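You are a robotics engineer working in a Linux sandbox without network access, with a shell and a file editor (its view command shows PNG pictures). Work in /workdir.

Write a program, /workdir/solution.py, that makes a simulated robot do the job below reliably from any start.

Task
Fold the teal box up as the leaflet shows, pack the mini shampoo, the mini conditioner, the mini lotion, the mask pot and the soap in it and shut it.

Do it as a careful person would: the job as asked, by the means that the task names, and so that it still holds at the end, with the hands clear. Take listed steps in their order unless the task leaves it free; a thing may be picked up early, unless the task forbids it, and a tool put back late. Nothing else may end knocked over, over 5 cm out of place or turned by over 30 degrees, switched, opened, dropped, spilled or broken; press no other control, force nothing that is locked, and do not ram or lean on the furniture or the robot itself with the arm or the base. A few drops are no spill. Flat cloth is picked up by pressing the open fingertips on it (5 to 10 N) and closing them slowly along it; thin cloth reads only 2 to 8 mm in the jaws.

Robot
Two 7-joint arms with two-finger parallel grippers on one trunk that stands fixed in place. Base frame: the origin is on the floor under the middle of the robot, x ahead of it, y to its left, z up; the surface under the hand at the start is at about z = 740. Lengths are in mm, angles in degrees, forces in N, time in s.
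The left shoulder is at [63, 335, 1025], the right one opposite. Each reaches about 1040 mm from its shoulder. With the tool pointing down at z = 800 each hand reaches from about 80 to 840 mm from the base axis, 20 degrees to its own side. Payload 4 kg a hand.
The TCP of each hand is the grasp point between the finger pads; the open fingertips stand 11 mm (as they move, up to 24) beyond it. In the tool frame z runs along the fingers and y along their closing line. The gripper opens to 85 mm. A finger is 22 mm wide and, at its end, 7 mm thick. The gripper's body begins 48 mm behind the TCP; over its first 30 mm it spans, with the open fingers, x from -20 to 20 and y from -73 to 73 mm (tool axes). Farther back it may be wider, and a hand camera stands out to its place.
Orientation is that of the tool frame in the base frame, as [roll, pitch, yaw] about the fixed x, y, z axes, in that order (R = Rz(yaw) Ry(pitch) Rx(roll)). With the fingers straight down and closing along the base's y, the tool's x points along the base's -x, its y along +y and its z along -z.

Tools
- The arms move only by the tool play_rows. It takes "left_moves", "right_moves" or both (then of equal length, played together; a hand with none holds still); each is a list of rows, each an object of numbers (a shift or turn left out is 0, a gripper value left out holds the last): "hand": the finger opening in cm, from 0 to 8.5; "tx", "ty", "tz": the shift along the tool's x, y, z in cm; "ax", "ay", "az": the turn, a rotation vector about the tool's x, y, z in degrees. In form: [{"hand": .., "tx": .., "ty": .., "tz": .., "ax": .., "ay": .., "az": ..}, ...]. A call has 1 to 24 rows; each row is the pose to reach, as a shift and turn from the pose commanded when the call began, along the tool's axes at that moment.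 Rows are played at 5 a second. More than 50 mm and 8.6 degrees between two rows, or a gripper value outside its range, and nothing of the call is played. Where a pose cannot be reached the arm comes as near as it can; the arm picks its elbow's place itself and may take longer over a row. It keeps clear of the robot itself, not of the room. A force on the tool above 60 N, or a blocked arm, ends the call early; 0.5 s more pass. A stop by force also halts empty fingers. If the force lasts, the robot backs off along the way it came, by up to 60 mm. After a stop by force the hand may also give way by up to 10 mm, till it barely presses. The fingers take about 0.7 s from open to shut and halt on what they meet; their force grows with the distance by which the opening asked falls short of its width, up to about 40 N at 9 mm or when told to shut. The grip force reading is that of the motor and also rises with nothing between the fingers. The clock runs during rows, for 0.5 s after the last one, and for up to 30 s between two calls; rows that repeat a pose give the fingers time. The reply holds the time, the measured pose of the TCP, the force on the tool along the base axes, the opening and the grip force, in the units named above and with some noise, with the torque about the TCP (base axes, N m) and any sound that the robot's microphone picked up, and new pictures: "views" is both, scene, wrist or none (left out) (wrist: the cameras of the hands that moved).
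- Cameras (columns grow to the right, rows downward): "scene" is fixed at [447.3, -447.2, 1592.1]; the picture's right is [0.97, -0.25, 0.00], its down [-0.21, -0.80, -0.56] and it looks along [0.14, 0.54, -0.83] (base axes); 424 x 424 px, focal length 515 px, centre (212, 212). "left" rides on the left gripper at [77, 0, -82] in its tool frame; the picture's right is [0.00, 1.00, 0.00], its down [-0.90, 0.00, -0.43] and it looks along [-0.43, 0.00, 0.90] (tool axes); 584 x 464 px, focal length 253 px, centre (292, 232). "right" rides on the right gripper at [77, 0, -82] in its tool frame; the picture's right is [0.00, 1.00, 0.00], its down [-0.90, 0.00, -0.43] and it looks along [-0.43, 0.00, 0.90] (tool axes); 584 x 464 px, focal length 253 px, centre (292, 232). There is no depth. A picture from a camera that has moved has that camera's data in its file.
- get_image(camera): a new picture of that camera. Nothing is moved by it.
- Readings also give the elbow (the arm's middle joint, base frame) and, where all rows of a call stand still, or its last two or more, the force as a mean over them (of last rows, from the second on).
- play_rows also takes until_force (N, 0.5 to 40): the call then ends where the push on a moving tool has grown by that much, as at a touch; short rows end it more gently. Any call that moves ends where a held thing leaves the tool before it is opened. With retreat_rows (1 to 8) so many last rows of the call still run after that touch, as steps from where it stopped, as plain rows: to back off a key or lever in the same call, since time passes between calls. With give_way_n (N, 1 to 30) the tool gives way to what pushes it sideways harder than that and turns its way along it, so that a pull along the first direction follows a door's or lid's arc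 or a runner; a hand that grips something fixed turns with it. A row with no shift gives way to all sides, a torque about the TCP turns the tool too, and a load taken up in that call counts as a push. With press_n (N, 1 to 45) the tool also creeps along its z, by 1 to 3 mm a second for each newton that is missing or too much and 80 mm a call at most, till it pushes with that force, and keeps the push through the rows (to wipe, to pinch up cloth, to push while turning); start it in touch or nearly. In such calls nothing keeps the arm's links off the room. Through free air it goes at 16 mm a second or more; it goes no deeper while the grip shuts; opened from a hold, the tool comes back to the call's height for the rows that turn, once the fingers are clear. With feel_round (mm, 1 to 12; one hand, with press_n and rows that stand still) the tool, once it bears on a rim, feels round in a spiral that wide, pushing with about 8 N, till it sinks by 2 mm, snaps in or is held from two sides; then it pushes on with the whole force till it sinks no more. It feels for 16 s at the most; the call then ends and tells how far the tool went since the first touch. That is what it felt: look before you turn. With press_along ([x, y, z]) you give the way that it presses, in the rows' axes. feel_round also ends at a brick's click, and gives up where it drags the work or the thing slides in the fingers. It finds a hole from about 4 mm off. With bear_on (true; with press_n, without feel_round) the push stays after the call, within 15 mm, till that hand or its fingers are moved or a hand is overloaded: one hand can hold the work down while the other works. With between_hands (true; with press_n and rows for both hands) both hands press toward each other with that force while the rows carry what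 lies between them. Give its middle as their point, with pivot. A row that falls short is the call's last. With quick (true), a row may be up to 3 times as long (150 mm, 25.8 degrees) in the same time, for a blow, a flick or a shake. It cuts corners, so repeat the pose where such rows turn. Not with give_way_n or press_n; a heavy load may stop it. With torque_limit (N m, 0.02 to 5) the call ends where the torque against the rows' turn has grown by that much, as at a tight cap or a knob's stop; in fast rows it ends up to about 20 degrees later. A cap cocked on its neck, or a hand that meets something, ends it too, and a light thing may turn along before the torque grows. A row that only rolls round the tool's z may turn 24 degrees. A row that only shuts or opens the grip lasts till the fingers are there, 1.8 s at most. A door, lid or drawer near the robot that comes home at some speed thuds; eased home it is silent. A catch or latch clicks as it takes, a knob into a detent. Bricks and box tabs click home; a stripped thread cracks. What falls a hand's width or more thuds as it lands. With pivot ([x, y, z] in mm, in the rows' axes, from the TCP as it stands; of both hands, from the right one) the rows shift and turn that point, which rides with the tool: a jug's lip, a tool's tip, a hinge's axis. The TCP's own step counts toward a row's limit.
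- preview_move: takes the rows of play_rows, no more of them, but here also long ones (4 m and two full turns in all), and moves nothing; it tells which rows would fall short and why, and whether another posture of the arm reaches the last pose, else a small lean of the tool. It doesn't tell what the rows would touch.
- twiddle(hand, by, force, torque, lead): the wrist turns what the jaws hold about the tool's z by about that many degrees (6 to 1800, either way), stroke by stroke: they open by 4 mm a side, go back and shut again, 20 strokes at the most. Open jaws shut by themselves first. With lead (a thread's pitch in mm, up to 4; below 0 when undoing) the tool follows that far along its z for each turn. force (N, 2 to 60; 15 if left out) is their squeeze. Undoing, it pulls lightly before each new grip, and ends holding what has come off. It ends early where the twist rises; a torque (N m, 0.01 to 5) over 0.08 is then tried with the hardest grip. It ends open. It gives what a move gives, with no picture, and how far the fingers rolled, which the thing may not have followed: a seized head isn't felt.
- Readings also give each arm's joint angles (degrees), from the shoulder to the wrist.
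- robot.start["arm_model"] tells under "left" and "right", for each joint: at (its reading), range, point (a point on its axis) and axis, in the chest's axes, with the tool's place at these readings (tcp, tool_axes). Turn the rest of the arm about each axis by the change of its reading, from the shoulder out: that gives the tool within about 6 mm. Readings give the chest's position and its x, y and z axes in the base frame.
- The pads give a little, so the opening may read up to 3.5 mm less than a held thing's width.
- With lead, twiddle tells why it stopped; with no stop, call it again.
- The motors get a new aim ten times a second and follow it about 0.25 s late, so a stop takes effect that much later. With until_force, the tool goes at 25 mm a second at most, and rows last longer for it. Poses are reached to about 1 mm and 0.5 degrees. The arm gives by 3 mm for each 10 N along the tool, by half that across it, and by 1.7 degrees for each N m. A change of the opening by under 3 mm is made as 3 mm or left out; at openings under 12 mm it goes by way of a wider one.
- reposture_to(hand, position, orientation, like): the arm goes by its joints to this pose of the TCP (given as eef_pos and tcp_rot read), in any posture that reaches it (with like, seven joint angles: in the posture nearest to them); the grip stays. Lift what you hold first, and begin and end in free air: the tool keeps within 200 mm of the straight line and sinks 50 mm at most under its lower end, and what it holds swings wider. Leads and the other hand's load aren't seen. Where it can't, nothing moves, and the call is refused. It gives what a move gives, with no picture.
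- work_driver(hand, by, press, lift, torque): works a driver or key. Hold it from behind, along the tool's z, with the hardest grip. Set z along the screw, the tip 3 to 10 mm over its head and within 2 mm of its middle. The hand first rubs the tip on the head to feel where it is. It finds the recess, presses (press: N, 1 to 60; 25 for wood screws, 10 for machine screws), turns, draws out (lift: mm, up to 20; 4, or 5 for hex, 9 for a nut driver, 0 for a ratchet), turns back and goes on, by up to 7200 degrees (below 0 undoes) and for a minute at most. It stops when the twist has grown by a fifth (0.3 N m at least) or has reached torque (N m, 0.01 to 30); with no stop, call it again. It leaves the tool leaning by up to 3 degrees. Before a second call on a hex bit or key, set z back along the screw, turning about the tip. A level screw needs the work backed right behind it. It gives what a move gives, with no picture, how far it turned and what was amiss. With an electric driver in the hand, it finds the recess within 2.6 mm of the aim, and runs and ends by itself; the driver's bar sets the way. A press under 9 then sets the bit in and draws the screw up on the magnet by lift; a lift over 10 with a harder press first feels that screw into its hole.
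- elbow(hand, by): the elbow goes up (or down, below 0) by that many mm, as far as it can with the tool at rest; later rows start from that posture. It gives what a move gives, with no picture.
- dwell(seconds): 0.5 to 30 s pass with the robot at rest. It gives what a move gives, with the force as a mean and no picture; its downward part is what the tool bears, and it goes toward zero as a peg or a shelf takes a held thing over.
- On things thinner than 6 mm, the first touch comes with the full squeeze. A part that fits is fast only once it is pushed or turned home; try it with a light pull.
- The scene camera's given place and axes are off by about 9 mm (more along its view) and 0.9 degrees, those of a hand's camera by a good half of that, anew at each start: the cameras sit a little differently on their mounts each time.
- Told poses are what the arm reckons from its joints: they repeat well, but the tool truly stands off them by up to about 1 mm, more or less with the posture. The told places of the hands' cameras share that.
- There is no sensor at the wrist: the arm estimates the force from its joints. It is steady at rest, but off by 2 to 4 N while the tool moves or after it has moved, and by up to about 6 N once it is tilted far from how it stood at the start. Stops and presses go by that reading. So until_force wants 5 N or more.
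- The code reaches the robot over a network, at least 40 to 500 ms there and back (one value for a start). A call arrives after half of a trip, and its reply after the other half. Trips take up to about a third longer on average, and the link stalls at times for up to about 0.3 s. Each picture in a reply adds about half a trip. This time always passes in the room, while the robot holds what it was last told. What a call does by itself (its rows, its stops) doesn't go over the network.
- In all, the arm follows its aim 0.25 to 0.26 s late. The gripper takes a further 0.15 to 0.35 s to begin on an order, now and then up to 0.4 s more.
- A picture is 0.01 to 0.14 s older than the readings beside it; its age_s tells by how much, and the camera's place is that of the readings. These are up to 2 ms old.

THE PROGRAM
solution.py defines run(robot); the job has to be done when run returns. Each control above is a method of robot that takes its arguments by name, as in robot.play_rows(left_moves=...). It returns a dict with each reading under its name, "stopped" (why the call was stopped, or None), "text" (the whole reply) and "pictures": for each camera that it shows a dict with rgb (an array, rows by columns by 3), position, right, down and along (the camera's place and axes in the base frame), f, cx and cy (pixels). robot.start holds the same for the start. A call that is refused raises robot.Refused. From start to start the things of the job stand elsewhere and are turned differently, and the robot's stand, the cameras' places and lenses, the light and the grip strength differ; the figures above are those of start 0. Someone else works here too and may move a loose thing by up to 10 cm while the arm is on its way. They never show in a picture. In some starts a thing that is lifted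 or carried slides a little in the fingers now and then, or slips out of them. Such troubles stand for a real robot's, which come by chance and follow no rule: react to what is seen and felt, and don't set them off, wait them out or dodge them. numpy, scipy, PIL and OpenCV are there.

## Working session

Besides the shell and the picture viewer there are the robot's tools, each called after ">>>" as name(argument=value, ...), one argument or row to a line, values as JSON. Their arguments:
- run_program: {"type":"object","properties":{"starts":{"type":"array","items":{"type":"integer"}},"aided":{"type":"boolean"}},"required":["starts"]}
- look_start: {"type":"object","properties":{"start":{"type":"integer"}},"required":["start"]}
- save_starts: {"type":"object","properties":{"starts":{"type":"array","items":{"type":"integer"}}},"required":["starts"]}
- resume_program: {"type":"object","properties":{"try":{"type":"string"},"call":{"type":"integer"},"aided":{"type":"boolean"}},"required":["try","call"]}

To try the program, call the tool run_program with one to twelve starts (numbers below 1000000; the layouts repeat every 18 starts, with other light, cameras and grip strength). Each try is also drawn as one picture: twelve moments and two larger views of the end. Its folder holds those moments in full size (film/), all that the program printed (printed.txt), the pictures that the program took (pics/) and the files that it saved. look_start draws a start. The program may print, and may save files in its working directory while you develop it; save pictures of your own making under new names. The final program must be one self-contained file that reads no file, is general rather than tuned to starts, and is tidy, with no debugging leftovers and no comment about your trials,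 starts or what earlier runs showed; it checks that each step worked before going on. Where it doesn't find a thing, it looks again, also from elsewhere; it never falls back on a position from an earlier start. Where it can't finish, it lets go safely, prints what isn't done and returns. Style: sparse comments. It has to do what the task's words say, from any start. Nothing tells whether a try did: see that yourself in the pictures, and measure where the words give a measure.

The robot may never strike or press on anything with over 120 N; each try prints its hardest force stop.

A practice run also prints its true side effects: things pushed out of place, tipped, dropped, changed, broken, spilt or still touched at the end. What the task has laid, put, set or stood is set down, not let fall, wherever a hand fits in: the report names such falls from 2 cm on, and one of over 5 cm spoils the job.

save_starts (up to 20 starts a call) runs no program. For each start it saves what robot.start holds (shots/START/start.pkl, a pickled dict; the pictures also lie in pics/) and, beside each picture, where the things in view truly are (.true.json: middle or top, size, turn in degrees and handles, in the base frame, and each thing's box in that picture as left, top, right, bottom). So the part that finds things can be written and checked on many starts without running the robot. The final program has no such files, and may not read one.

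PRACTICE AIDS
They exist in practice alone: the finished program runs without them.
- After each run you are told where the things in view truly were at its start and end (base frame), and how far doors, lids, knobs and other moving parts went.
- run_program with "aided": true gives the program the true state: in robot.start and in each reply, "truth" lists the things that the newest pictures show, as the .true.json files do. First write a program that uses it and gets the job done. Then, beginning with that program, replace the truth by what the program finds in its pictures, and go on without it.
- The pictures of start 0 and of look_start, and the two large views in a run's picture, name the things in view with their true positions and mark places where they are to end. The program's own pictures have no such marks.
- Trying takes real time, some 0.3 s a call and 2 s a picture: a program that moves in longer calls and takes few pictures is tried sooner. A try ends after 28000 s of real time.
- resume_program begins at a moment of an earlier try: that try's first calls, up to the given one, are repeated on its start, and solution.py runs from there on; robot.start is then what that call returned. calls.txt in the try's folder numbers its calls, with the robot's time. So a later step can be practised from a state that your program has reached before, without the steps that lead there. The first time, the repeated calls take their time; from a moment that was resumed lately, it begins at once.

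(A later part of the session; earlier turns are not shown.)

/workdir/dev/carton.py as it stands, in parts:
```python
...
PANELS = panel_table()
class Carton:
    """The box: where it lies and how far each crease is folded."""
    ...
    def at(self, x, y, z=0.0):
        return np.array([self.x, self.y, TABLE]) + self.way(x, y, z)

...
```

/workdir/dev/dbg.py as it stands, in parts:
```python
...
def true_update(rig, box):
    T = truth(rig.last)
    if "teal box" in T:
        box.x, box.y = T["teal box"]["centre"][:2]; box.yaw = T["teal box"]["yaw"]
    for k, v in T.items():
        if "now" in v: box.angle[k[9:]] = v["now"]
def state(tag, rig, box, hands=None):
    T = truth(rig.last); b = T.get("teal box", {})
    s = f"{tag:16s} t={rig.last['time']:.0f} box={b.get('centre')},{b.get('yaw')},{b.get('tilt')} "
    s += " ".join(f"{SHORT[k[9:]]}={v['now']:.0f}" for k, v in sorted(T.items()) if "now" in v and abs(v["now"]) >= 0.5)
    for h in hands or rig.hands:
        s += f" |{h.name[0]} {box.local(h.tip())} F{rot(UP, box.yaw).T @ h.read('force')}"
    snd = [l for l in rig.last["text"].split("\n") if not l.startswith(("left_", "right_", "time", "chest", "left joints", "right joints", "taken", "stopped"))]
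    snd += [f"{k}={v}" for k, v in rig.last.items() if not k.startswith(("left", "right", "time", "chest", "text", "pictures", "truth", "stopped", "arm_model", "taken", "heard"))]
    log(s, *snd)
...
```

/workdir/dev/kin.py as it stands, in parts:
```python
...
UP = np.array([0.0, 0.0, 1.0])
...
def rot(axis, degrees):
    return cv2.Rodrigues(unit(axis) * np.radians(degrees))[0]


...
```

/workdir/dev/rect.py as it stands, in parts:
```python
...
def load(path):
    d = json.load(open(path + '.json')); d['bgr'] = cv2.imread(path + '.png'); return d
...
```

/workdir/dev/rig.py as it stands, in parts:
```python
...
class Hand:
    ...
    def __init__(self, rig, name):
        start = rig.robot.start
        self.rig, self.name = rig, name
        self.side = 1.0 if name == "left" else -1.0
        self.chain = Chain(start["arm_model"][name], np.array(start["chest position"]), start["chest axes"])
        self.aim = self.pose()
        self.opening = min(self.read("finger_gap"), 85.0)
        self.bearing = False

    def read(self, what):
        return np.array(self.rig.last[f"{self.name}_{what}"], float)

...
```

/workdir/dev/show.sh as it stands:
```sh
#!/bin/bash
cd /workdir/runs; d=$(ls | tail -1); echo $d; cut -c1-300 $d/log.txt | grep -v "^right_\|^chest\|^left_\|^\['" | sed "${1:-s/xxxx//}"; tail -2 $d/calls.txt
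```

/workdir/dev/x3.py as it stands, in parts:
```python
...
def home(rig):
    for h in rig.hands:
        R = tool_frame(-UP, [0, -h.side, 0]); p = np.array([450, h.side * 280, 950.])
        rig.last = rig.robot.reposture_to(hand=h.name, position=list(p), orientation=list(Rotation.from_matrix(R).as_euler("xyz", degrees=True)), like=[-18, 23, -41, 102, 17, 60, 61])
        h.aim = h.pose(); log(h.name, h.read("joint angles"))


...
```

```bash
/workdir/dev/show.sh 's/\(lbe\|rbe\|lfe\|rfe\|ls\|rs\|llw\|rlw\)=[0-9]* //g'
```

```text
045_start8
resume           t=490 box=[451.0, 78.0, 741.0],177.0,0 fw=89 iw=89 lf=61 wt=91 |l [ -0.3 -72.1  72.2] F[-1.3 -0.4  0.4] |r [-118.8  336.   181.8] F[ 0.  -0.5  0.9]
brace            t=494 box=[451.0, 78.0, 741.0],177.0,0 fw=89 iw=89 lf=61 wt=91 |l [  0.3 -82.8  26.1] F[ 0.6 -1.9 -0.7] |r [-118.8  336.1  181.8] F[ 0.5 -1.   0. ]
look             t=509 box=[451.0, 81.0, 741.0],177.0,0 bw=90 fw=90 iw=89 l=65 lf=61 wt=91 |l [ -0.1 -81.4  26.5] F[ 0.3 -4.3 -0.6] |r [ 0.  16.8 86.4] F[-2.3  3.7  4.2]
F away           t=511 box=[451.0, 82.0, 741.0],177.0,0 bw=90 fw=89 iw=89 l=65 lf=61 wt=91 |l [   0.1 -119.9   26.5] F[ 1.8 -0.6 -2.3] |r [-0.2 16.4 86.9] F[-2.1  2.   4.8]
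cap              t=516 box=[451.0, 82.0, 741.0],177.0,0 bw=90 fw=89 iw=89 l=65 lf=61 wt=90 |l [  0.3 -50.1 102.9] F[ 0.3  0.8 -1.1] |r [-0.3 16.7 86.3] F[-2.1  1.6  3.6]
K off            t=517 box=[451.0, 82.0, 741.0],177.0,0 bw=90 fw=89 iw=89 l=64 lf=61 wt=90 |l [  0.2 -50.  103.4] F[0.6 1.1 0.2] |r [-0.1 23.7 94.1] F[-1.9  0.4  0.9]
K stop           t=521 box=[451.0, 82.0, 741.0],177.0,0 bw=90 fw=89 iw=89 l=64 lf=61 wt=90 |l [  0.3 -50.1 103.3] F[0.4 1.2 0.4] |r [-0.2 87.3 36.8] F[-1.8  0.7  1.2]
(23, 65, 20)     t=522 box=[451.0, 81.0, 741.0],177.0,0 bw=90 fw=89 iw=89 l=66 lf=63 wt=90 |l [  0.3 -50.3  98.7] F[-0.1 -0.8 -0.3] |r [-0.3 87.6 36.9] F[-1.7  1.6  1.3]
(22, 75, 22)     t=523 box=[451.0, 81.0, 741.0],177.0,0 bw=90 fw=89 iw=89 l=68 lf=69 wt=90 |l [  0.6 -50.2  93.4] F[ 1.4 -0.4  1.7] |r [-0.3 87.6 37. ] F[-2.   1.7  1.7]
(21, 85, 23)     t=524 box=[451.0, 80.0, 741.0],177.0,0 bw=90 fw=89 iw=89 l=70 lf=77 wt=90 |l [ -0.4 -48.6  89.6] F[ 1.1 -1.8  2. ] |r [-0.4 87.8 37.1] F[-2.   2.7  1.9]
(21, 95, 24)     t=525 box=[451.0, 80.0, 741.0],176.0,0 bw=90 fw=89 iw=89 l=70 lf=84 wt=90 |l [ -0.4 -46.3  88.3] F[ 0.4 -2.5  1.4] |r [-0.  87.9 37. ] F[-1.7  3.6  1.9]
(21, 106, 24)    t=526 box=[451.0, 80.0, 741.0],177.0,0 bw=89 fw=89 iw=89 l=71 lf=94 wt=90 |l [ -0.1 -42.   86.7] F[ 0.7 -4.5  1. ] |r [-0.  88.4 37. ] F[-1.6  3.9  1.7]
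(18, 106, 24)    t=526 box=[451.0, 81.0, 741.0],177.0,0 bw=88 fw=89 iw=89 l=74 lf=95 wt=90 |l [ -0.1 -42.9  80.6] F[ 0.6 -4.1  0.9] |r [-0.1 88.8 36.9] F[-1.5  4.1  2.4]
(15, 104, 22)    t=528 box=[451.0, 81.0, 741.0],177.0,0 bw=89 fw=89 iw=89 l=76 lf=96 wt=90 |l [ -0.4 -44.   75.1] F[-0.  -3.1  1.5] |r [-0.1 88.5 36.9] F[-1.7  3.6  2. ]
(12, 100, 17)    t=530 box=[451.0, 83.0, 741.0],177.0,0 bw=86 fw=89 iw=89 l=81 lf=93 wt=90 |l [  0.5 -45.8  70.5] F[-0.9 -2.3 -1.4] |r [ 0.  87.7 37. ] F[-1.3  2.   2.1]
look             t=530 box=[451.0, 83.0, 741.0],177.0,0 bw=86 fw=89 iw=89 l=81 lf=93 wt=90 |l [  0.4 -43.8  70.5] F[-0.9 -2.3 -1.4] |r [-0.1 89.7 37. ] F[-1.3  2.   2.1]
roll             t=531 box=[451.0, 84.0, 741.0],177.0,0 bw=86 fw=89 iw=89 l=81 lf=93 wt=90 |l [  0.7 -45.6  72.6] F[-0.5 -1.6 -0.5] |r [-0.  88.4 37.2] F[-1.2  0.6  1.7]
roll             t=532 box=[451.0, 85.0, 741.0],177.0,0 bw=86 fw=89 iw=89 l=81 lf=93 wt=90 |l [ -0.1 -46.1  74.1] F[ 1.  -0.6  1.1] |r [ 0.  88.8 36.8] F[-0.8  0.9  1.7]
roll             t=533 box=[451.0, 85.0, 741.0],177.0,0 bw=86 fw=89 iw=89 l=81 lf=93 wt=90 |l [ -0.4 -45.5  76.1] F[-0.8  0.1 -1. ] |r [-0.1 89.2 36.9] F[-1.   0.8  1.6]
down             t=534 box=[451.0, 87.0, 741.0],177.0,0 bw=87 fw=89 iw=89 l=84 lf=92 wt=90 |l [ -0.3 -49.5  71.3] F[-0.7  1.1  1.8] |r [-0.1 89.2 37. ] F[-0.9  0.8  1.7]
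None
down             t=535 box=[450.0, 91.0, 741.0],177.0,0 bw=87 fw=89 iw=89 l=86 lf=91 wt=90 |l [  0.7 -53.7  65.6] F[-0.2  0.9  1.1] |r [-0.1 89.2 36.9] F[-0.8  0.8  1.5]
None
down             t=536 box=[451.0, 93.0, 741.0],177.0,0 bw=87 fw=89 iw=89 l=90 lf=89 wt=90 |l [ -0.  -57.6  59. ] F[ 0.2 -0.4  1.7] |r [ 0.  89.2 37. ] F[-0.8  0.7  1.6]
None
down             t=537 box=[451.0, 96.0, 742.0],177.0,0 bw=88 fw=89 iw=89 l=92 lf=87 wt=90 |l [ -0.2 -61.2  54.3] F[-0.5  1.   2.9] |r [-0.1 89.2 37. ] F[-0.9  0.8  1.7]
None
down             t=537 box=[451.0, 96.0, 741.0],177.0,0 bw=88 fw=89 iw=89 l=92 lf=87 wt=90 |l [  0.3 -62.1  54. ] F[1.5 1.1 5.4] |r [ 0.  89.2 37. ] F[-0.9  0.8  1.5]
None
K away           t=544 box=[451.0, 96.0, 741.0],177.0,0 bw=88 fw=89 iw=89 l=93 lf=87 wt=90 |l [  0.  -62.8  53.8] F[1.2 0.4 4.8] |r [  0.5 119.8  36.8] F[-1.4 -0.9  1.1]
F up             t=544 box=[451.0, 97.0, 741.0],177.0,0 bw=88 fw=89 iw=89 l=93 lf=87 wt=90 |l [  0.7 -63.7  54.3] F[ 0.3 -0.2 -0.4] |r [  0.  119.3  37.1] F[-1.8 -0.8  0.9]
F up             t=545 box=[451.0, 97.0, 741.0],177.0,0 bw=88 fw=89 iw=89 l=93 lf=87 wt=90 |l [  0.6 -64.1  57.4] F[ 1.2 -0.6 -1.5] |r [  0.1 119.3  37. ] F[-1.7 -0.7  0.9]
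F up             t=546 box=[451.0, 97.0, 741.0],177.0,0 bw=88 fw=89 iw=89 l=93 lf=87 wt=90 |l [  0.5 -63.7  59.7] F[ 1.2 -0.9 -1.7] |r [  0.1 119.3  37. ] F[-1.6 -0.8  0.9]
F up             t=547 box=[451.0, 97.0, 741.0],177.0,0 bw=88 fw=89 iw=89 l=93 lf=87 wt=90 |l [ -0.7 -63.3  63.4] F[ 1.7 -0.6 -0.8] |r [  0.1 119.2  37.1] F[-1.5 -0.9  1. ]
look             t=549 box=[451.0, 97.0, 741.0],177.0,0 bw=88 fw=89 l=93 lf=87 wt=90 |l [  -1.2 -189.9  203.3] F[-0.2  0.2 -1.8] |r [ -0.7 133.3  37. ] F[-1.7 -0.8  0.7]
later            t=566 box=[451.0, 97.0, 741.0],177.0,0 bw=88 fw=89 l=93 lf=87 wt=90 |l [  -0.9 -190.4  203. ] F[-0.7 -0.1 -1.2] |r [ -0.6 133.3  37.1] F[-1.7 -0.7  0.7]
349 549.9 s get_image
350 565.5 s dwell
```

View /workdir/runs/045_start8/film.png

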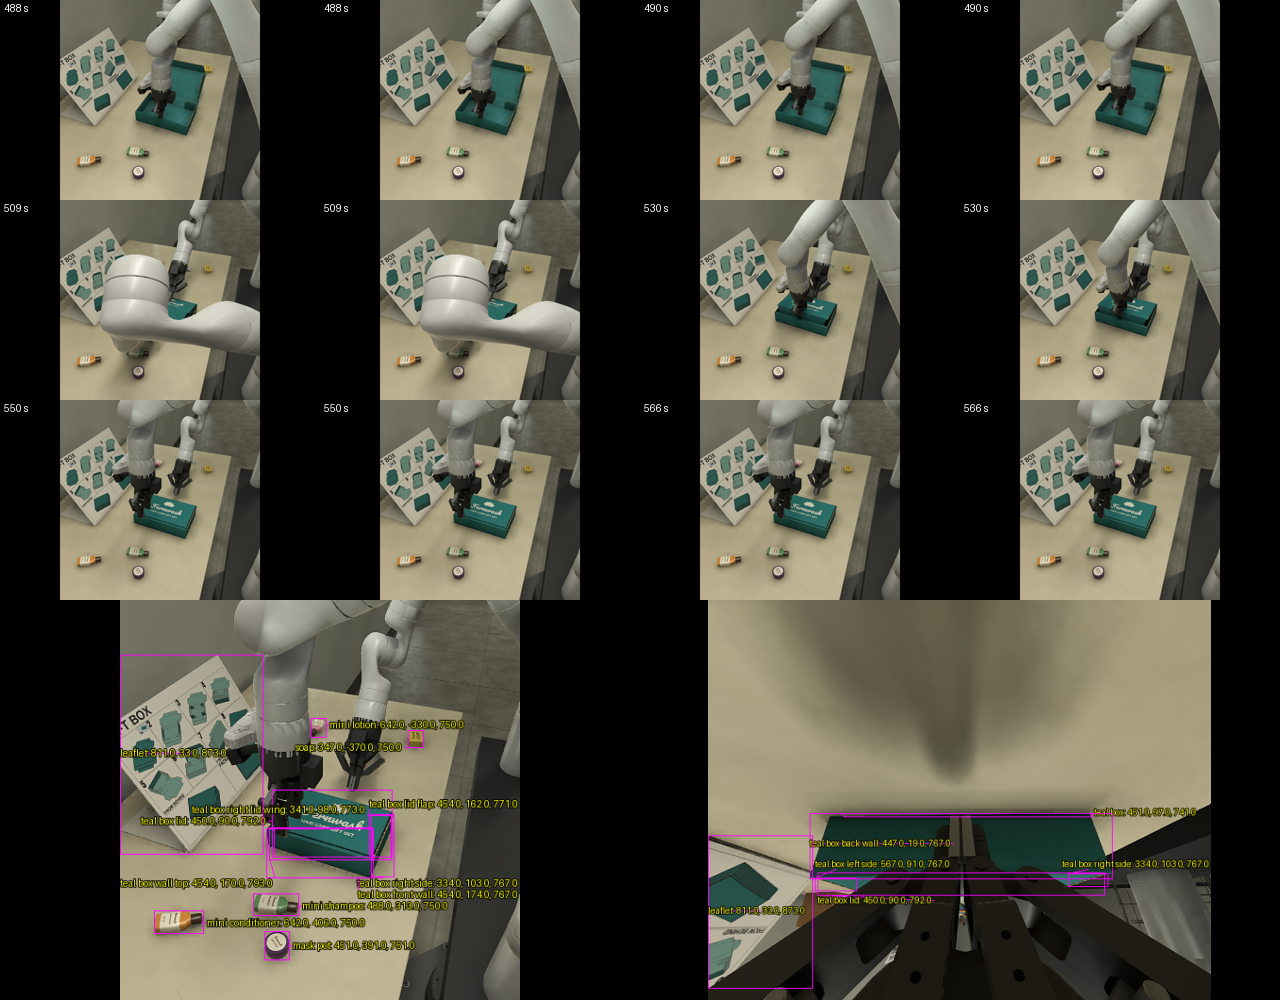

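```bash
cd /workdir/runs; for d in 026 039 040 041; do echo == $d; cut -c1-230 ${d}_start8/log.txt | grep -v "^right_\|^chest\|^left_\|^\['\|outer tip" | sed 's/\(lbe\|rbe\)=[0-9]* //g; s/box=[^ ]* [^ ]* [^ ]* //; s/|r .*//' | tail -42; done
```

```text
== 026
resume           t=291 fw=90 iw=108 lfe=90 ls=88 rfe=90 rs=88 wt=71 |l [  0.2 -73.3 114.3] F[ 0.7 -1.2 -1.5] 
taken
touch            t=294 fw=90 iw=104 lfe=90 ls=89 rfe=90 rs=88 wt=75 |l [ -0.2 -72.1  55.6] F[ 0.   2.7 -0.1] 
press 10         t=296 fw=90 iw=99 lfe=90 ls=89 rfe=90 rs=89 wt=80 |l [ -0.4 -72.   54.7] F[ 1.9  1.6 10. ] 
press 20         t=298 fw=90 iw=98 lfe=91 ls=89 rfe=91 rs=89 wt=80 |l [ -0.3 -71.2  54.3] F[ 5.3  1.8 20.1] 
press 30         t=300 fw=90 iw=95 lfe=91 ls=89 rfe=91 rs=89 wt=84 |l [ -0.4 -71.1  53.8] F[ 7.8  0.8 29.5] 
press 42         t=302 fw=90 iw=89 lfe=90 ls=89 rfe=90 rs=89 wt=90 |l [ -0.5 -70.6  53.3] F[10.9 -0.9 41.9] 
up               t=302 fw=89 iw=89 lfe=90 ls=89 rfe=90 rs=89 wt=90 |l [  0.2 -72.2  62.7] F[ 0.6  2.  -1. ] 
down             t=305 fw=89 iw=89 lfe=90 ls=89 rfe=90 rs=89 wt=90 |l [ 64.3 -70.5   0.2] F[ 4.8  3.8 25.6] 
pinch            t=308 fw=89 iw=89 lfe=90 ls=89 rfe=90 rs=89 wt=90 |l [ 63.9 -69.2   2.6] F[ 7.1  2.7 32.5] 
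18.8 19.5
dwelt            t=310 fw=89 iw=89 lfe=90 ls=89 rfe=90 rs=89 wt=90 |l [ 63.8 -69.4   2.6] F[ 6.8  2.3 33.3] 
open             t=313 fw=89 iw=90 lfe=90 ls=89 rfe=90 rs=89 wt=89 |l [ 64.1 -74.2   5.2] F[ 0.2  0.9 -0.2] 
up               t=314 fw=89 iw=90 lfe=90 ls=89 rfe=90 rs=89 wt=89 |l [ 64.8 -74.1  59.6] F[ 1.7 -0.1 -1. ] 
look             t=321 fw=89 iw=90 lfe=90 rfe=90 rs=89 wt=89 |l [ 48.6 -13.   29.5] F[-1.1 -0.6 -1.1] 
== 039
resume           t=197 lfe=86 ls=80 rfe=87 rs=82 |l [  -1.3 -201.4  149.8] F[2.  0.4 0. ] 
pressed          t=203 lfe=86 ls=80 rs=82 |l [   0.1 -185.1    0.1] F[  0.3 -23.2   1.5] 
lift 8           t=204 iw=4 lfe=86 ls=80 rs=82 wt=4 |l [   0.1 -184.5    7. ] F[ -0.7 -22.2   0.6]
lift 16          t=206 iw=9 lfe=86 ls=80 rs=82 wt=9 |l [   0.  -182.2   15.7] F[ -0.9 -20.8   2.4]
lift 24          t=206 iw=13 lfe=86 ls=80 rs=82 wt=12 |l [  -0.2 -180.    21.4] F[  0.7 -21.7   4.2]
lift 32          t=208 iw=16 lfe=86 ls=80 rs=82 wt=15 |l [   0.1 -177.9   26.3] F[  0.5 -20.9   5.9]
lift 40          t=208 iw=19 lfe=86 ls=80 rs=82 wt=15 |l [   0.  -176.    28.5] F[  0.9 -21.5   7.3]
lift 50          t=209 iw=27 lfe=86 ls=80 rs=82 wt=15 |l [  -0.1 -172.3   33.7] F[  2.  -21.4  11.4]
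lift 60          t=210 iw=42 lfe=86 ls=80 rs=82 wt=12 |l [  -0.1 -165.2   40. ] F[  3.6 -16.3  12.7]
lift 70          t=211 iw=57 lfe=86 ls=80 rs=82 wt=8 |l [   0.1 -156.5   44.7] F[  4.4 -13.8  16.1]
lift 80          t=212 iw=70 lfe=86 ls=80 rs=82 wt=7 |l [  -0.2 -147.2   47.8] F[ 3.9 -8.9 16.4]
lift 90          t=214 iw=85 lfe=86 ls=80 rfe=87 wt=6 |l [   0.  -136.8   49.2] F[ 4.6 -5.7 14.8]
lift 100         t=215 iw=97 lfe=86 ls=80 rfe=87 wt=5 |l [  -0.2 -127.    48.3] F[ 3.8 -1.3 13.2]
free             t=216 iw=66 lfe=86 ls=80 rs=82 wt=2 |l [  -0.3 -158.    41.9] F[ 1.3 -0.7  3.3]
fold 70          t=217 iw=58 lfe=86 ls=80 rs=82 |l [  -0.2 -166.1   37.9] F[ 2.4 -8.3 13. ]
fold 85          t=218 iw=74 lfe=86 ls=80 rs=82 |l [  -0.1 -154.    42.9] F[ 4.2 -9.1 19.5]
fold 100         t=219 iw=91 lfe=86 ls=80 rfe=87 |l [  -0.2 -139.2   44.5] F[ 3.8 -2.8 21.7]
fold 115         t=220 iw=108 lfe=86 ls=80 rfe=87 wt=1 |l [  -0.4 -124.4   42.4] F[ 4.5  0.3 20.4]
fold 130         t=221 iw=124 lfe=86 ls=80 rfe=87 wt=6 |l [  -0.6 -115.7   31.8] F[-1.3 -2.4  3.5]
fold 145         t=222 fw=1 iw=136 lfe=86 ls=80 rfe=87 wt=9 |l [   0.  -110.4   22.5] F[-0.4 -6.4  1. ]
dwelt            t=227 fw=1 iw=136 lfe=86 ls=80 rfe=87 wt=9 |l [   0.  -110.3   22.4] F[-0.4 -6.   0.8]
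free             t=230 iw=78 lfe=86 ls=80 rs=82 wt=1 |l [   1.  -180.4   32.4] F[0.9 1.2 0.5]
look             t=230 iw=78 lfe=86 ls=80 rs=82 wt=1 |l [   1.1 -183.4   32.4] F[0.9 1.2 0.5] 
pressed          t=238 iw=94 lfe=86 ls=80 rfe=87 wt=2 |l [   0.4 -147.4    0.4] F[  1.3 -23.    4.7] 
lift 8           t=239 fw=7 iw=94 lfe=86 ls=80 rfe=87 wt=2 |l [   0.2 -146.5    7. ] F[ -0.  -21.9  -0.3]
lift 16          t=240 fw=15 iw=94 lfe=86 ls=80 rfe=87 wt=3 |l [   0.3 -144.6   15.2] F[  1.8 -22.    2.4]
lift 24          t=241 fw=24 iw=90 lfe=86 ls=80 rfe=87 wt=3 |l [   0.3 -141.3   24.4] F[  4.7 -19.9   5.5]
lift 32          t=242 fw=32 iw=84 lfe=86 ls=80 rfe=87 wt=3 |l [   0.3 -137.4   30.9] F[  6.1 -15.4   4.7]
lift 40          t=243 fw=37 iw=82 lfe=86 ls=80 rfe=87 wt=3 |l [   0.2 -134.8   35.1] F[  4.  -17.3   6.1]
lift 50          t=244 fw=54 iw=79 lfe=86 ls=80 rfe=87 wt=2 |l [   0.1 -122.6   37.1] F[ 1.7 -6.5  3.3]
lift 60          t=246 fw=62 iw=79 lfe=86 ls=80 rfe=87 wt=2 |l [   0.6 -115.8   39.5] F[ 1.1 -5.5  3.1]
lift 70          t=247 fw=73 iw=79 lfe=86 ls=80 rfe=87 wt=2 |l [   0.1 -105.7   39.8] F[ 2.1 -3.2  0.8]
free             t=248 fw=39 iw=79 lfe=86 ls=80 rfe=87 wt=2 |l [  -0.7 -133.7   39.1] F[ 1.3  0.5 -0.6]
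fold 50          t=249 fw=41 iw=79 lfe=86 ls=80 rfe=87 wt=2 |l [  -0.4 -132.4   38.5] F[  4.8 -19.3  15.4]
fold 65          t=250 fw=69 iw=78 lfe=86 ls=80 rfe=87 wt=1 |l [   0.7 -110.3   31. ] F[ 2.6 -2.7  0.1]
fold 80          t=251 fw=82 iw=78 lfe=88 ls=80 rfe=88 wt=1 |l [  0.1 -97.2  32. ] F[ 1.5 -3.4 -1. ]
fold 90          t=252 fw=90 iw=78 lfe=90 ls=80 rfe=90 wt=1 |l [  0.1 -89.5  31.9] F[ 0.3 -4.8  0.6]
fold 97          t=253 fw=93 iw=78 lfe=105 ls=80 rfe=111 wt=1 |l [  0.3 -88.1  32. ] F[  1.6 -12.6   3.6]
free             t=258 fw=51 iw=78 lfe=86 ls=79 rfe=87 wt=1 |l [   1.2 -134.4   31.6] F[ 2.  -0.4 -1.4]
look             t=258 fw=51 iw=78 lfe=86 ls=79 rfe=87 rs=82 wt=1 |l [   2.2 -134.4   31.6] F[ 2.  -0.4 -1.4] 
== 040
resume           t=260 fw=51 iw=78 lfe=86 ls=79 rfe=87 rs=82 wt=1 |l [   1.7 -134.8   31.8] F[ 2.2 -0.4 -1.5] 
hold             t=267 fw=51 iw=78 lfe=86 ls=79 rfe=87 rs=82 wt=1 |l [   0.6 -134.2   31.7] F[ 2.3 -0.4 -1.7] 
near             t=271 fw=51 iw=78 lfe=86 ls=79 rfe=87 rs=82 wt=1 |l [  -0.2 -115.1   69.4] F[-0.5 -1.3  0.7] 
(45, 62, 45, 44) t=272 fw=51 iw=78 lfe=86 ls=79 rfe=87 rs=82 wt=1 |l [   0.3 -106.5   60. ] F[-0.5 -2.5  0.4] 
   gap 43.5 0.0 None
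(53, 52, 45, 44) t=273 fw=59 iw=84 lfe=86 ls=79 rfe=87 rs=82 wt=1 |l [ -0.1 -93.3  58.1] F[ 2.4 -2.8  1.2] 
   gap 43.5 0.2 None
(60, 44, 45, 44) t=274 fw=64 iw=89 lfe=86 ls=79 rfe=87 rs=82 wt=2 |l [ -0.4 -84.7  54.2] F[ 1.6 -2.9  0.2] 
   gap 43.5 0.3 None
(75, 42, 42, 44) t=275 fw=73 iw=84 lfe=86 ls=79 rfe=87 rs=82 wt=2 |l [  0.  -73.3  57. ] F[ 1.  -3.7 -0.8] 
   gap 44.0 1.3 None
(87, 39, 30, 44) t=276 fw=85 iw=89 lfe=88 ls=79 rfe=88 rs=82 wt=2 |l [ -0.6 -62.3  51.3] F[-0.5 -2.3  1.1] 
   gap 44.0 1.4 None
(88, 38, 20, 44) t=278 fw=88 iw=96 lfe=90 ls=79 rfe=89 rs=82 wt=3 |l [  0.5 -58.7  47.3] F[ 1.5 -2.2  3.4] 
   gap 44.0 0.6 None
STOP stopped in row 3 (left hand): the held thing left the tool; the commanded pose is now the measured one
(88, 37, 11, 41) t=280 fw=88 iw=105 lfe=89 ls=81 rfe=89 rs=82 wt=4 |l [  0.  -59.5  44.2] F[-0.9 -2.6  0.6] 
   gap 40.7 1.4 None
(88, 30, 0, 36)  t=282 fw=90 iw=114 lfe=91 ls=83 rfe=91 rs=83 wt=10 |l [ -0.4 -59.8  36.7] F[ 3.4 -1.5 10. ] 
   gap 38.4 3.8 None
(88, 17, 0, 30)  t=283 fw=90 iw=116 lfe=91 ls=84 rfe=91 rs=84 wt=16 |l [ -0.5 -61.9  32.9] F[ 7.3 -3.  27.1] 
   gap 34.4 10.4 None
(88, 8, 0, 25)   t=284 fw=90 iw=116 lfe=90 ls=85 rfe=90 rs=85 wt=31 |l [ -2.3 -64.4  22.4] F[ 3.5 -3.3 24.7] 
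   gap 28.8 11.8 None
(88, 7, 0, 18)   t=285 fw=90 iw=117 lfe=90 ls=86 rfe=90 rs=86 wt=38 |l [ -2.5 -66.6  18.1] F[ 3.5  0.3 17.2] 
   gap 24.8 17.2 None
pinch            t=287 fw=91 iw=122 lfe=90 ls=88 rfe=90 rs=88 wt=55 |l [ -2.5 -73.6  12.5] F[ 1.3 -2.5  7.3] 
   gap 10.4 11.3 None
dwelt            t=290 fw=90 iw=121 lfe=90 ls=88 rfe=90 rs=88 wt=59 |l [ -2.4 -74.1  12.1] F[-0.  -2.5  5.9] 
open             t=291 fw=89 iw=114 lfe=90 ls=88 rfe=90 rs=88 wt=43 |l [  0.1 -72.7  11.6] F[1.3 0.4 0.6] 
up               t=292 fw=51 iw=79 lfe=86 ls=83 rfe=87 rs=85 wt=29 |l [  0.1 -73.4  81.4] F[-0.9  2.4 -1.2] 
touch            t=295 fw=51 iw=84 lfe=86 ls=83 rfe=87 rs=85 wt=30 |l [  0.4 -72.9  60.8] F[0.6 1.2 0.2]
seat             t=297 fw=52 iw=91 lfe=94 ls=90 rfe=94 rs=90 wt=32 |l [ -1.  -70.9  53. ] F[ 9.  -3.5 41.8]
look             t=298 fw=51 iw=79 lfe=86 ls=83 rfe=87 rs=85 wt=30 |l [  0.2 -72.9  71.3] F[-1.3  1.3 -1.4] 
== 041
lift 60          t=235 fw=64 iw=52 lfe=86 ls=80 rfe=87 rs=82 |l [  -0.1 -114.4   38.9] F[ 1.4 -3.6  1.2]
lift 70          t=236 fw=74 iw=52 lfe=86 ls=80 rfe=87 rs=82 |l [  -0.2 -105.2   39.2] F[ 2.4 -3.7  0.6]
free             t=238 fw=34 iw=52 lfe=86 ls=80 rfe=87 rs=82 |l [  -0.7 -144.5   38.6] F[ 1.9  1.2 -1.8]
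fold -120        t=240 fw=56 iw=52 lfe=86 ls=80 rfe=87 rs=82 |l [   0.2 -121.8   32.3] F[ 1.9 -4.6  2.2]
fold -105        t=241 fw=73 iw=52 lfe=86 ls=80 rfe=87 rs=82 |l [  -0.3 -106.    32.6] F[ 3.3 -4.9  2.1]
fold -95         t=242 fw=83 iw=52 lfe=88 ls=80 rfe=88 rs=82 |l [  0.  -96.4  32.3] F[ 3.7 -3.9  1.1]
fold -90         t=243 fw=88 iw=52 lfe=89 ls=80 rfe=89 rs=82 |l [  0.1 -91.4  31.8] F[ 1.7 -4.6  0.4]
free             t=248 fw=48 iw=52 lfe=86 ls=80 rfe=87 rs=82 |l [  -0.  -144.6   32.2] F[2.1 1.  1. ]
look             t=248 fw=48 iw=52 lfe=86 ls=80 rfe=87 rs=82 wt=2 |l [   1.  -144.6   32.2] F[2.1 1.  1. ] 
hold             t=256 fw=47 iw=52 lfe=86 ls=80 rfe=87 rs=82 wt=2 |l [   0.1 -143.7   31.7] F[ 0.9  0.6 -0.3] 
near             t=259 fw=47 iw=52 lfe=86 ls=80 rfe=87 rs=82 wt=2 |l [  -0.  -139.6   71.6] F[ 1.9  1.  -0.6] 
near             t=260 fw=52 iw=56 lfe=86 ls=80 rfe=87 rs=82 wt=2 |l [  -0.4 -118.4   67.7] F[ 1.3 -0.1  0.5] 
(45, 62, 45, 44) t=262 fw=55 iw=70 lfe=86 ls=80 rfe=87 rs=82 wt=4 |l [   0.1 -105.7   60. ] F[ 0.4 -1.   3. ] 
   gap 44.0 0.8 None
(53, 52, 45, 44) t=262 fw=63 iw=74 lfe=86 ls=80 rfe=87 rs=82 wt=4 |l [ -0.2 -93.6  57.8] F[-1.1 -0.6  2.7] 
   gap 44.0 1.3 None
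(60, 44, 45, 44) t=264 fw=69 iw=79 lfe=86 ls=80 rfe=87 rs=82 wt=5 |l [ -0.  -84.5  54.8] F[-0.3 -2.3  3.3] 
   gap 44.0 0.7 None
(75, 42, 42, 44) t=264 fw=79 iw=74 lfe=87 ls=80 rfe=88 rs=82 wt=5 |l [  0.5 -72.5  56.6] F[-0.5 -2.7  1.4] 
   gap 43.5 0.4 None
(87, 39, 30, 44) t=266 fw=90 iw=80 lfe=90 ls=80 rfe=90 rs=82 wt=6 |l [  0.6 -61.5  51.3] F[ 0.1 -1.3  3. ] 
   gap 44.0 1.2 None
(88, 38, 20, 44) t=267 fw=90 iw=88 lfe=91 ls=80 rfe=90 rs=82 wt=8 |l [  0.5 -58.6  47.8] F[ 1.9 -1.1  0.9] 
   gap 44.0 0.5 None
(88, 37, 11, 41) t=268 fw=91 iw=97 lfe=91 ls=80 rfe=91 rs=82 wt=9 |l [  0.2 -58.7  44.5] F[4.3 0.8 6.1] 
   gap 41.6 1.1 None
(88, 30, 0, 36)  t=269 fw=91 iw=103 lfe=91 ls=81 rfe=91 rs=82 wt=11 |l [ -0.1 -58.9  42.1] F[ 6.4 -1.1 21. ] 
   gap 39.2 7.7 None
(88, 17, 0, 30)  t=270 fw=91 iw=108 lfe=91 ls=82 rfe=91 rs=82 wt=15 |l [ -0.1 -60.6  37.3] F[ 9.7 -2.7 38.4] 
   gap 36.4 18.6 None
(88, 8, 0, 25)   t=272 fw=91 iw=110 lfe=91 ls=84 rfe=91 rs=84 wt=25 |l [ -0.3 -62.6  30.2] F[10.4 -3.8 42.4] 
   gap 32.3 15.4 None
(88, 7, 0, 18)   t=273 fw=89 iw=112 lfe=90 ls=85 rfe=90 rs=85 wt=36 |l [ -1.  -65.9  23.5] F[ 7.6 -0.6 31.1] 
   gap 26.7 17.1 None
pinch            t=275 fw=90 iw=116 lfe=90 ls=87 rfe=90 rs=87 wt=49 |l [ -1.1 -70.   18.2] F[ 3.   1.7 18.9] 
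   gap 18.3 13.4 None
dwelt            t=277 fw=90 iw=120 lfe=90 ls=88 rfe=90 rs=88 wt=59 |l [ -1.1 -74.1  14. ] F[ 0.9 -2.4 12.6] 
open             t=279 fw=89 iw=110 lfe=90 ls=88 rfe=90 rs=88 wt=47 |l [ -0.3 -72.5  12.3] F[-1.6  1.3  2.1] 
up               t=280 fw=52 iw=70 lfe=86 ls=83 rfe=87 rs=85 wt=29 |l [  0.4 -73.2  81.8] F[-0.2 -0.5 -1.6] 
touch            t=282 fw=52 iw=81 lfe=87 ls=83 rfe=87 rs=85 wt=33 |l [  0.  -72.1  60.2] F[-0.5 -0.9 -0.2]
seat             t=285 fw=52 iw=88 lfe=94 ls=90 rfe=94 rs=90 wt=34 |l [ -0.9 -71.2  53.3] F[ 9.1 -4.2 42.3]
look             t=285 fw=52 iw=70 lfe=86 ls=83 rfe=87 rs=85 wt=29 |l [ -0.2 -73.3  71.8] F[0.9 0.6 0.4] 
```

```bash
cd /workdir; cat > dev/layouts.py <<'EOF'
import json, glob, pickle, numpy as np, cv2
exec(open('/workdir/dev/kin.py').read()); exec(open('/workdir/dev/carton.py').read())
tiles=[]
for s in range(18):
    T={}
    for f in glob.glob(f'/workdir/shots/{s}/pics/*.true.json'):
        t=json.load(open(f))
        for x in (t if isinstance(t,list) else t.get('things',t)): T[x['name']]=x
    st=pickle.load(open(f'/workdir/shots/{s}/start.pkl','rb'))
    b=T['teal box']; L=T.get('leaflet')
    others=[k for k in T if not k.startswith(('teal','mini','mask','soap','leaflet'))]
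    print(s,b['centre'],b['yaw'],'leaf',L and (L['centre'],L['yaw'],L['size']),[(k,T[k].get('centre')) for k in others],'chest',st['chest position'],np.round(st['chest axes'][0],2))
    # rectified scene
    pic=st['pictures']['scene']
    xs=np.arange(1100,100,-3.2); ys=np.arange(650,-650,-3.2)
    X,Y=np.meshgrid(xs,ys,indexing='ij'); P=np.stack([X,Y,np.full_like(X,b['foot_top_z'][0])],-1)
    img=np.zeros(X.shape+(3,),np.uint8)
    for c in ('left','right','scene'):
        pic=st['pictures'][c]
        d=P-pic['position']; z=d@pic['along']; u=pic['cx']+pic['f']*(d@pic['right'])/z; v=pic['cy']+pic['f']*(d@pic['down'])/z
        h,w=pic['rgb'].shape[:2]
        ok=(z>0)&(u>0)&(u<w-1)&(v>0)&(v<h-1)
        r=cv2.remap(np.ascontiguousarray(pic['rgb']),u.astype('f4'),v.astype('f4'),cv2.INTER_LINEAR)
        img[ok]=r[ok]
    img=img[:,:,::-1].copy()
    px=lambda p:(int((650-p[1])/3.2),int((1100-p[0])/3.2))
    def rect(c,sz,yaw,col):
        R=rot(UP,yaw); pts=[px(np.array(c)+R@[a*sz[0]/2,b_*sz[1]/2,0]) for a,b_ in((1,1),(1,-1),(-1,-1),(-1,1))]
        cv2.polylines(img,[np.array(pts)],True,col,1)
    for k,x in T.items():
        if k.startswith(('mini','mask','soap','leaflet')): rect(x['centre'],x['size'],x['yaw'],(0,0,255))
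    box=Carton(*b['centre'][:2],b['yaw'])
    for n,(_,_,_,o) in PANELS.items(): cv2.polylines(img,[np.array([px(box.at(*q)) for q in o])],True,(0,255,255),1)
    cv2.putText(img,str(s),(5,20),0,0.7,(255,255,255),2)
    for x in (200,400,600,800): cv2.line(img,(0,px((x,0))[1]),(12,px((x,0))[1]),(255,255,255),1)
    tiles.append(img)
for k in range(2):
    cv2.imwrite(f'/workdir/pics/lay{k}.png',np.vstack([np.hstack(tiles[9*k+3*i:9*k+3*i+3]) for i in range(3)]))
EOF
python3 dev/layouts.py; grep -n "seat\|touch\|STOP\|Trouble\|cannot" runs/042_start44/log.txt | tail -5 | cut -c1-300; tail -5 runs/042_start44/printed.txt | cut -c1-300
```

```text
0 [552.0, 200.0, 741.0] -173.0 leaf None [] chest [-0.0, -0.0, 1024.8] [1. 0. 0.]
1 [515.0, -22.0, 741.0] 178.0 leaf None [] chest [0.1, -0.1, 1024.8] [1. 0. 0.]
2 [426.0, 100.0, 741.0] -177.0 leaf None [] chest [0.1, 0.1, 1024.8] [1. 0. 0.]
3 [483.0, 66.0, 741.0] -176.0 leaf None [] chest [0.0, 0.0, 1024.8] [1. 0. 0.]
4 [385.0, 49.0, 741.0] -163.0 leaf ([774.0, -63.0, 873.0], -92.0, [420.0, 193.0, 265.0]) [] chest [-0.0, -0.1, 1024.8] [1. 0. 0.]
5 [477.0, -3.0, 741.0] -157.0 leaf None [] chest [0.1, 0.1, 1024.8] [1. 0. 0.]
6 [553.0, -66.0, 741.0] -167.0 leaf None [] chest [-0.1, 0.1, 1024.6] [1. 0. 0.]
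7 [602.0, 86.0, 741.0] -174.0 leaf None [] chest [-0.0, -0.1, 1024.9] [1. 0. 0.]
8 [466.0, 74.0, 741.0] 177.0 leaf None [] chest [-0.1, 0.1, 1024.8] [1. 0. 0.]
9 [579.0, 30.0, 741.0] -161.0 leaf None [] chest [0.1, 0.1, 1024.8] [1. 0. 0.]
10 [371.0, 102.0, 741.0] 171.0 leaf None [] chest [0.1, -0.0, 1024.8] [1. 0. 0.]
11 [548.0, 80.0, 741.0] 54.0 leaf None [] chest [-0.0, 0.1, 1024.7] [1. 0. 0.]
12 [437.0, 0.0, 741.0] 149.0 leaf None [] chest [0.1, -0.0, 1024.8] [1. 0. 0.]
13 [481.0, 81.0, 741.0] 170.0 leaf None [] chest [0.3, -0.1, 1024.9] [1. 0. 0.]
14 [645.0, 68.0, 741.0] 167.0 leaf None [] chest [0.1, -0.1, 1024.7] [1. 0. 0.]
15 [467.0, 4.0, 741.0] 171.0 leaf None [] chest [0.1, -0.0, 1024.8] [1. 0. 0.]
16 [461.0, 36.0, 741.0] 18.0 leaf None [] chest [0.1, 0.0, 1024.8] [1. 0. 0.]
17 [587.0, 17.0, 741.0] -166.0 leaf None [] chest [-0.0, -0.0, 1024.7] [1. 0. 0.]
    self.settle(np.asarray(tip, float), R)
    ~~~~~~~~~~~^^^^^^^^^^^^^^^^^^^^^^^^^^^
  File "solution.py", line 151, in settle
    raise Trouble(f"the {self.name} hand cannot reach {np.round(tip)}")
<run_path>.Trouble: the right hand cannot reach [403.  48. 840.]
```

View /workdir/pics/lay0.png

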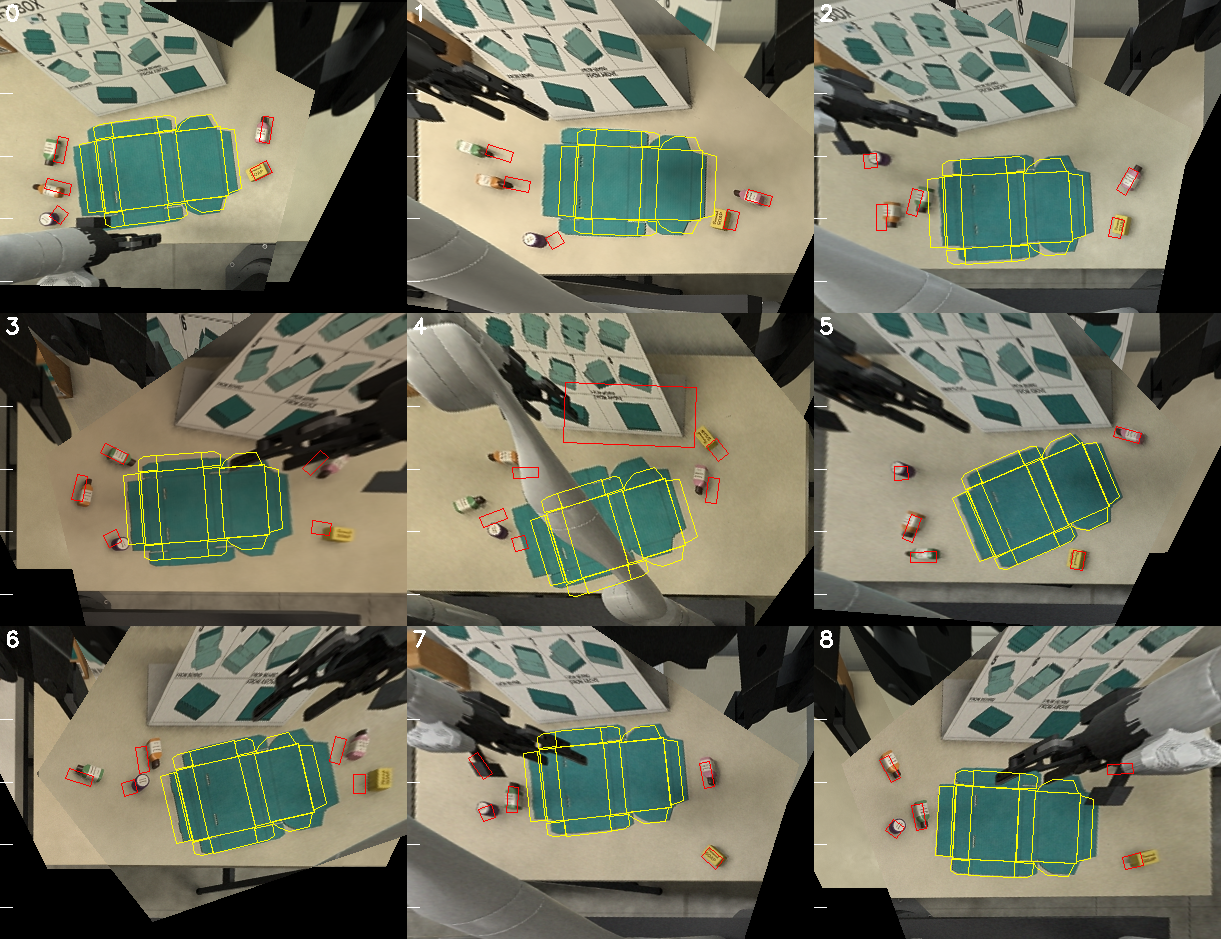

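View /workdir/pics/lay1.png

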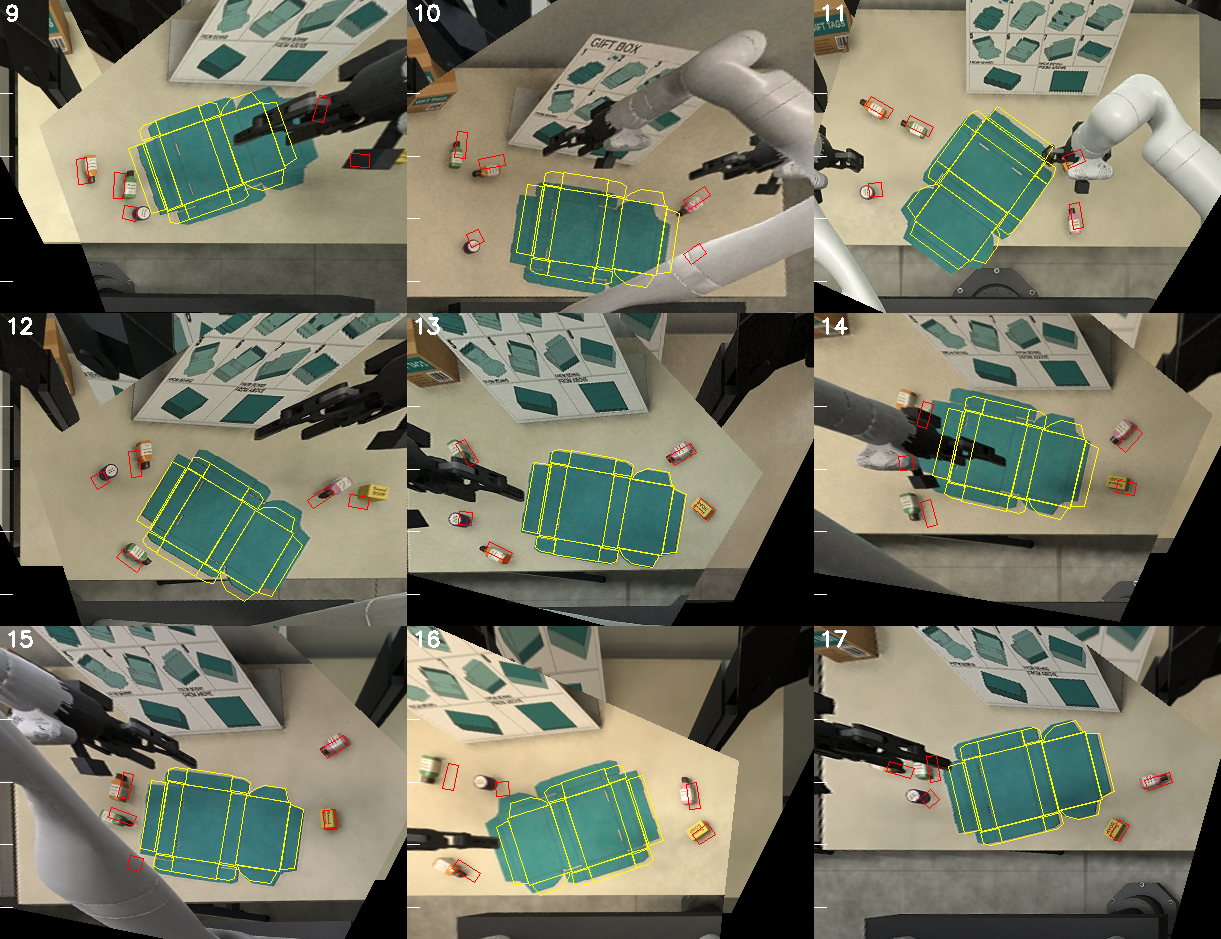

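```bash
cd /workdir; ls runs/027_start8/pics | head -40; ls runs/042_start44/pics | head -60 | tr '\n' ' '; cat runs/027_start8/pics/*left.json | head -c 700
```

```text
239_left.json
239_left.png
241_left.json
241_left.png
242_right.json
242_right.png
243_scene.json
243_scene.png
260_right.json
260_right.png
280_right.json
280_right.png
303_right.json
303_right.png
315_left.json
315_left.png
316_right.json
316_right.png
317_scene.json
317_scene.png
000_left.json 000_left.png 000_right.json 000_right.png 000_scene.json 000_scene.png 012_scene.json 012_scene.png 047_scene.json 047_scene.png 079_left.json 079_left.png 080_right.json 080_right.png 109_right.json 109_right.png 110_left.json 110_left.png 142_left.json 142_left.png 144_right.json 144_right.png 194_left.json 194_left.png 195_right.json 195_right.png 196_scene.json 196_scene.png {"position": [407.3, -25.3, 818.5], "right": [-0.9994, 0.0344, 0.004], "down": [0.0243, 0.611, 0.7912], "along": [0.0248, 0.7909, -0.6115], "f": 253.2, "cx": 292.0, "cy": 232.0, "age_s": 0.09}{"position": [407.3, -25.2, 818.8], "right": [-0.9994, 0.0342, 0.004], "down": [0.0241, 0.6116, 0.7907], "along": [0.0247, 0.7904, -0.6122], "f": 253.2, "cx": 292.0, "cy": 232.0, "age_s": 0.081}{"position": [445.4, 34.8, 802.2], "right": [0.9995, -0.032, -0.0035], "down": [-0.0153, -0.5681, 0.8228], "along": [-0.0284, -0.8224, -0.5682], "f": 253.2, "cx": 292.0, "cy": 232.0, "age_s": 0.081}
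```

```bash
cd /workdir; python3 -c "
import cv2,numpy as np
f=['042_start44/pics/079_left','042_start44/pics/080_right','042_start44/pics/109_right','042_start44/pics/194_left','027_start8/pics/260_right','027_start8/pics/316_right']
im=[cv2.imread('runs/'+x+'.png') for x in f]
cv2.imwrite('pics/v.png',np.vstack([np.hstack(im[:3]),np.hstack(im[3:])]))"
```

```text
(no output)
```

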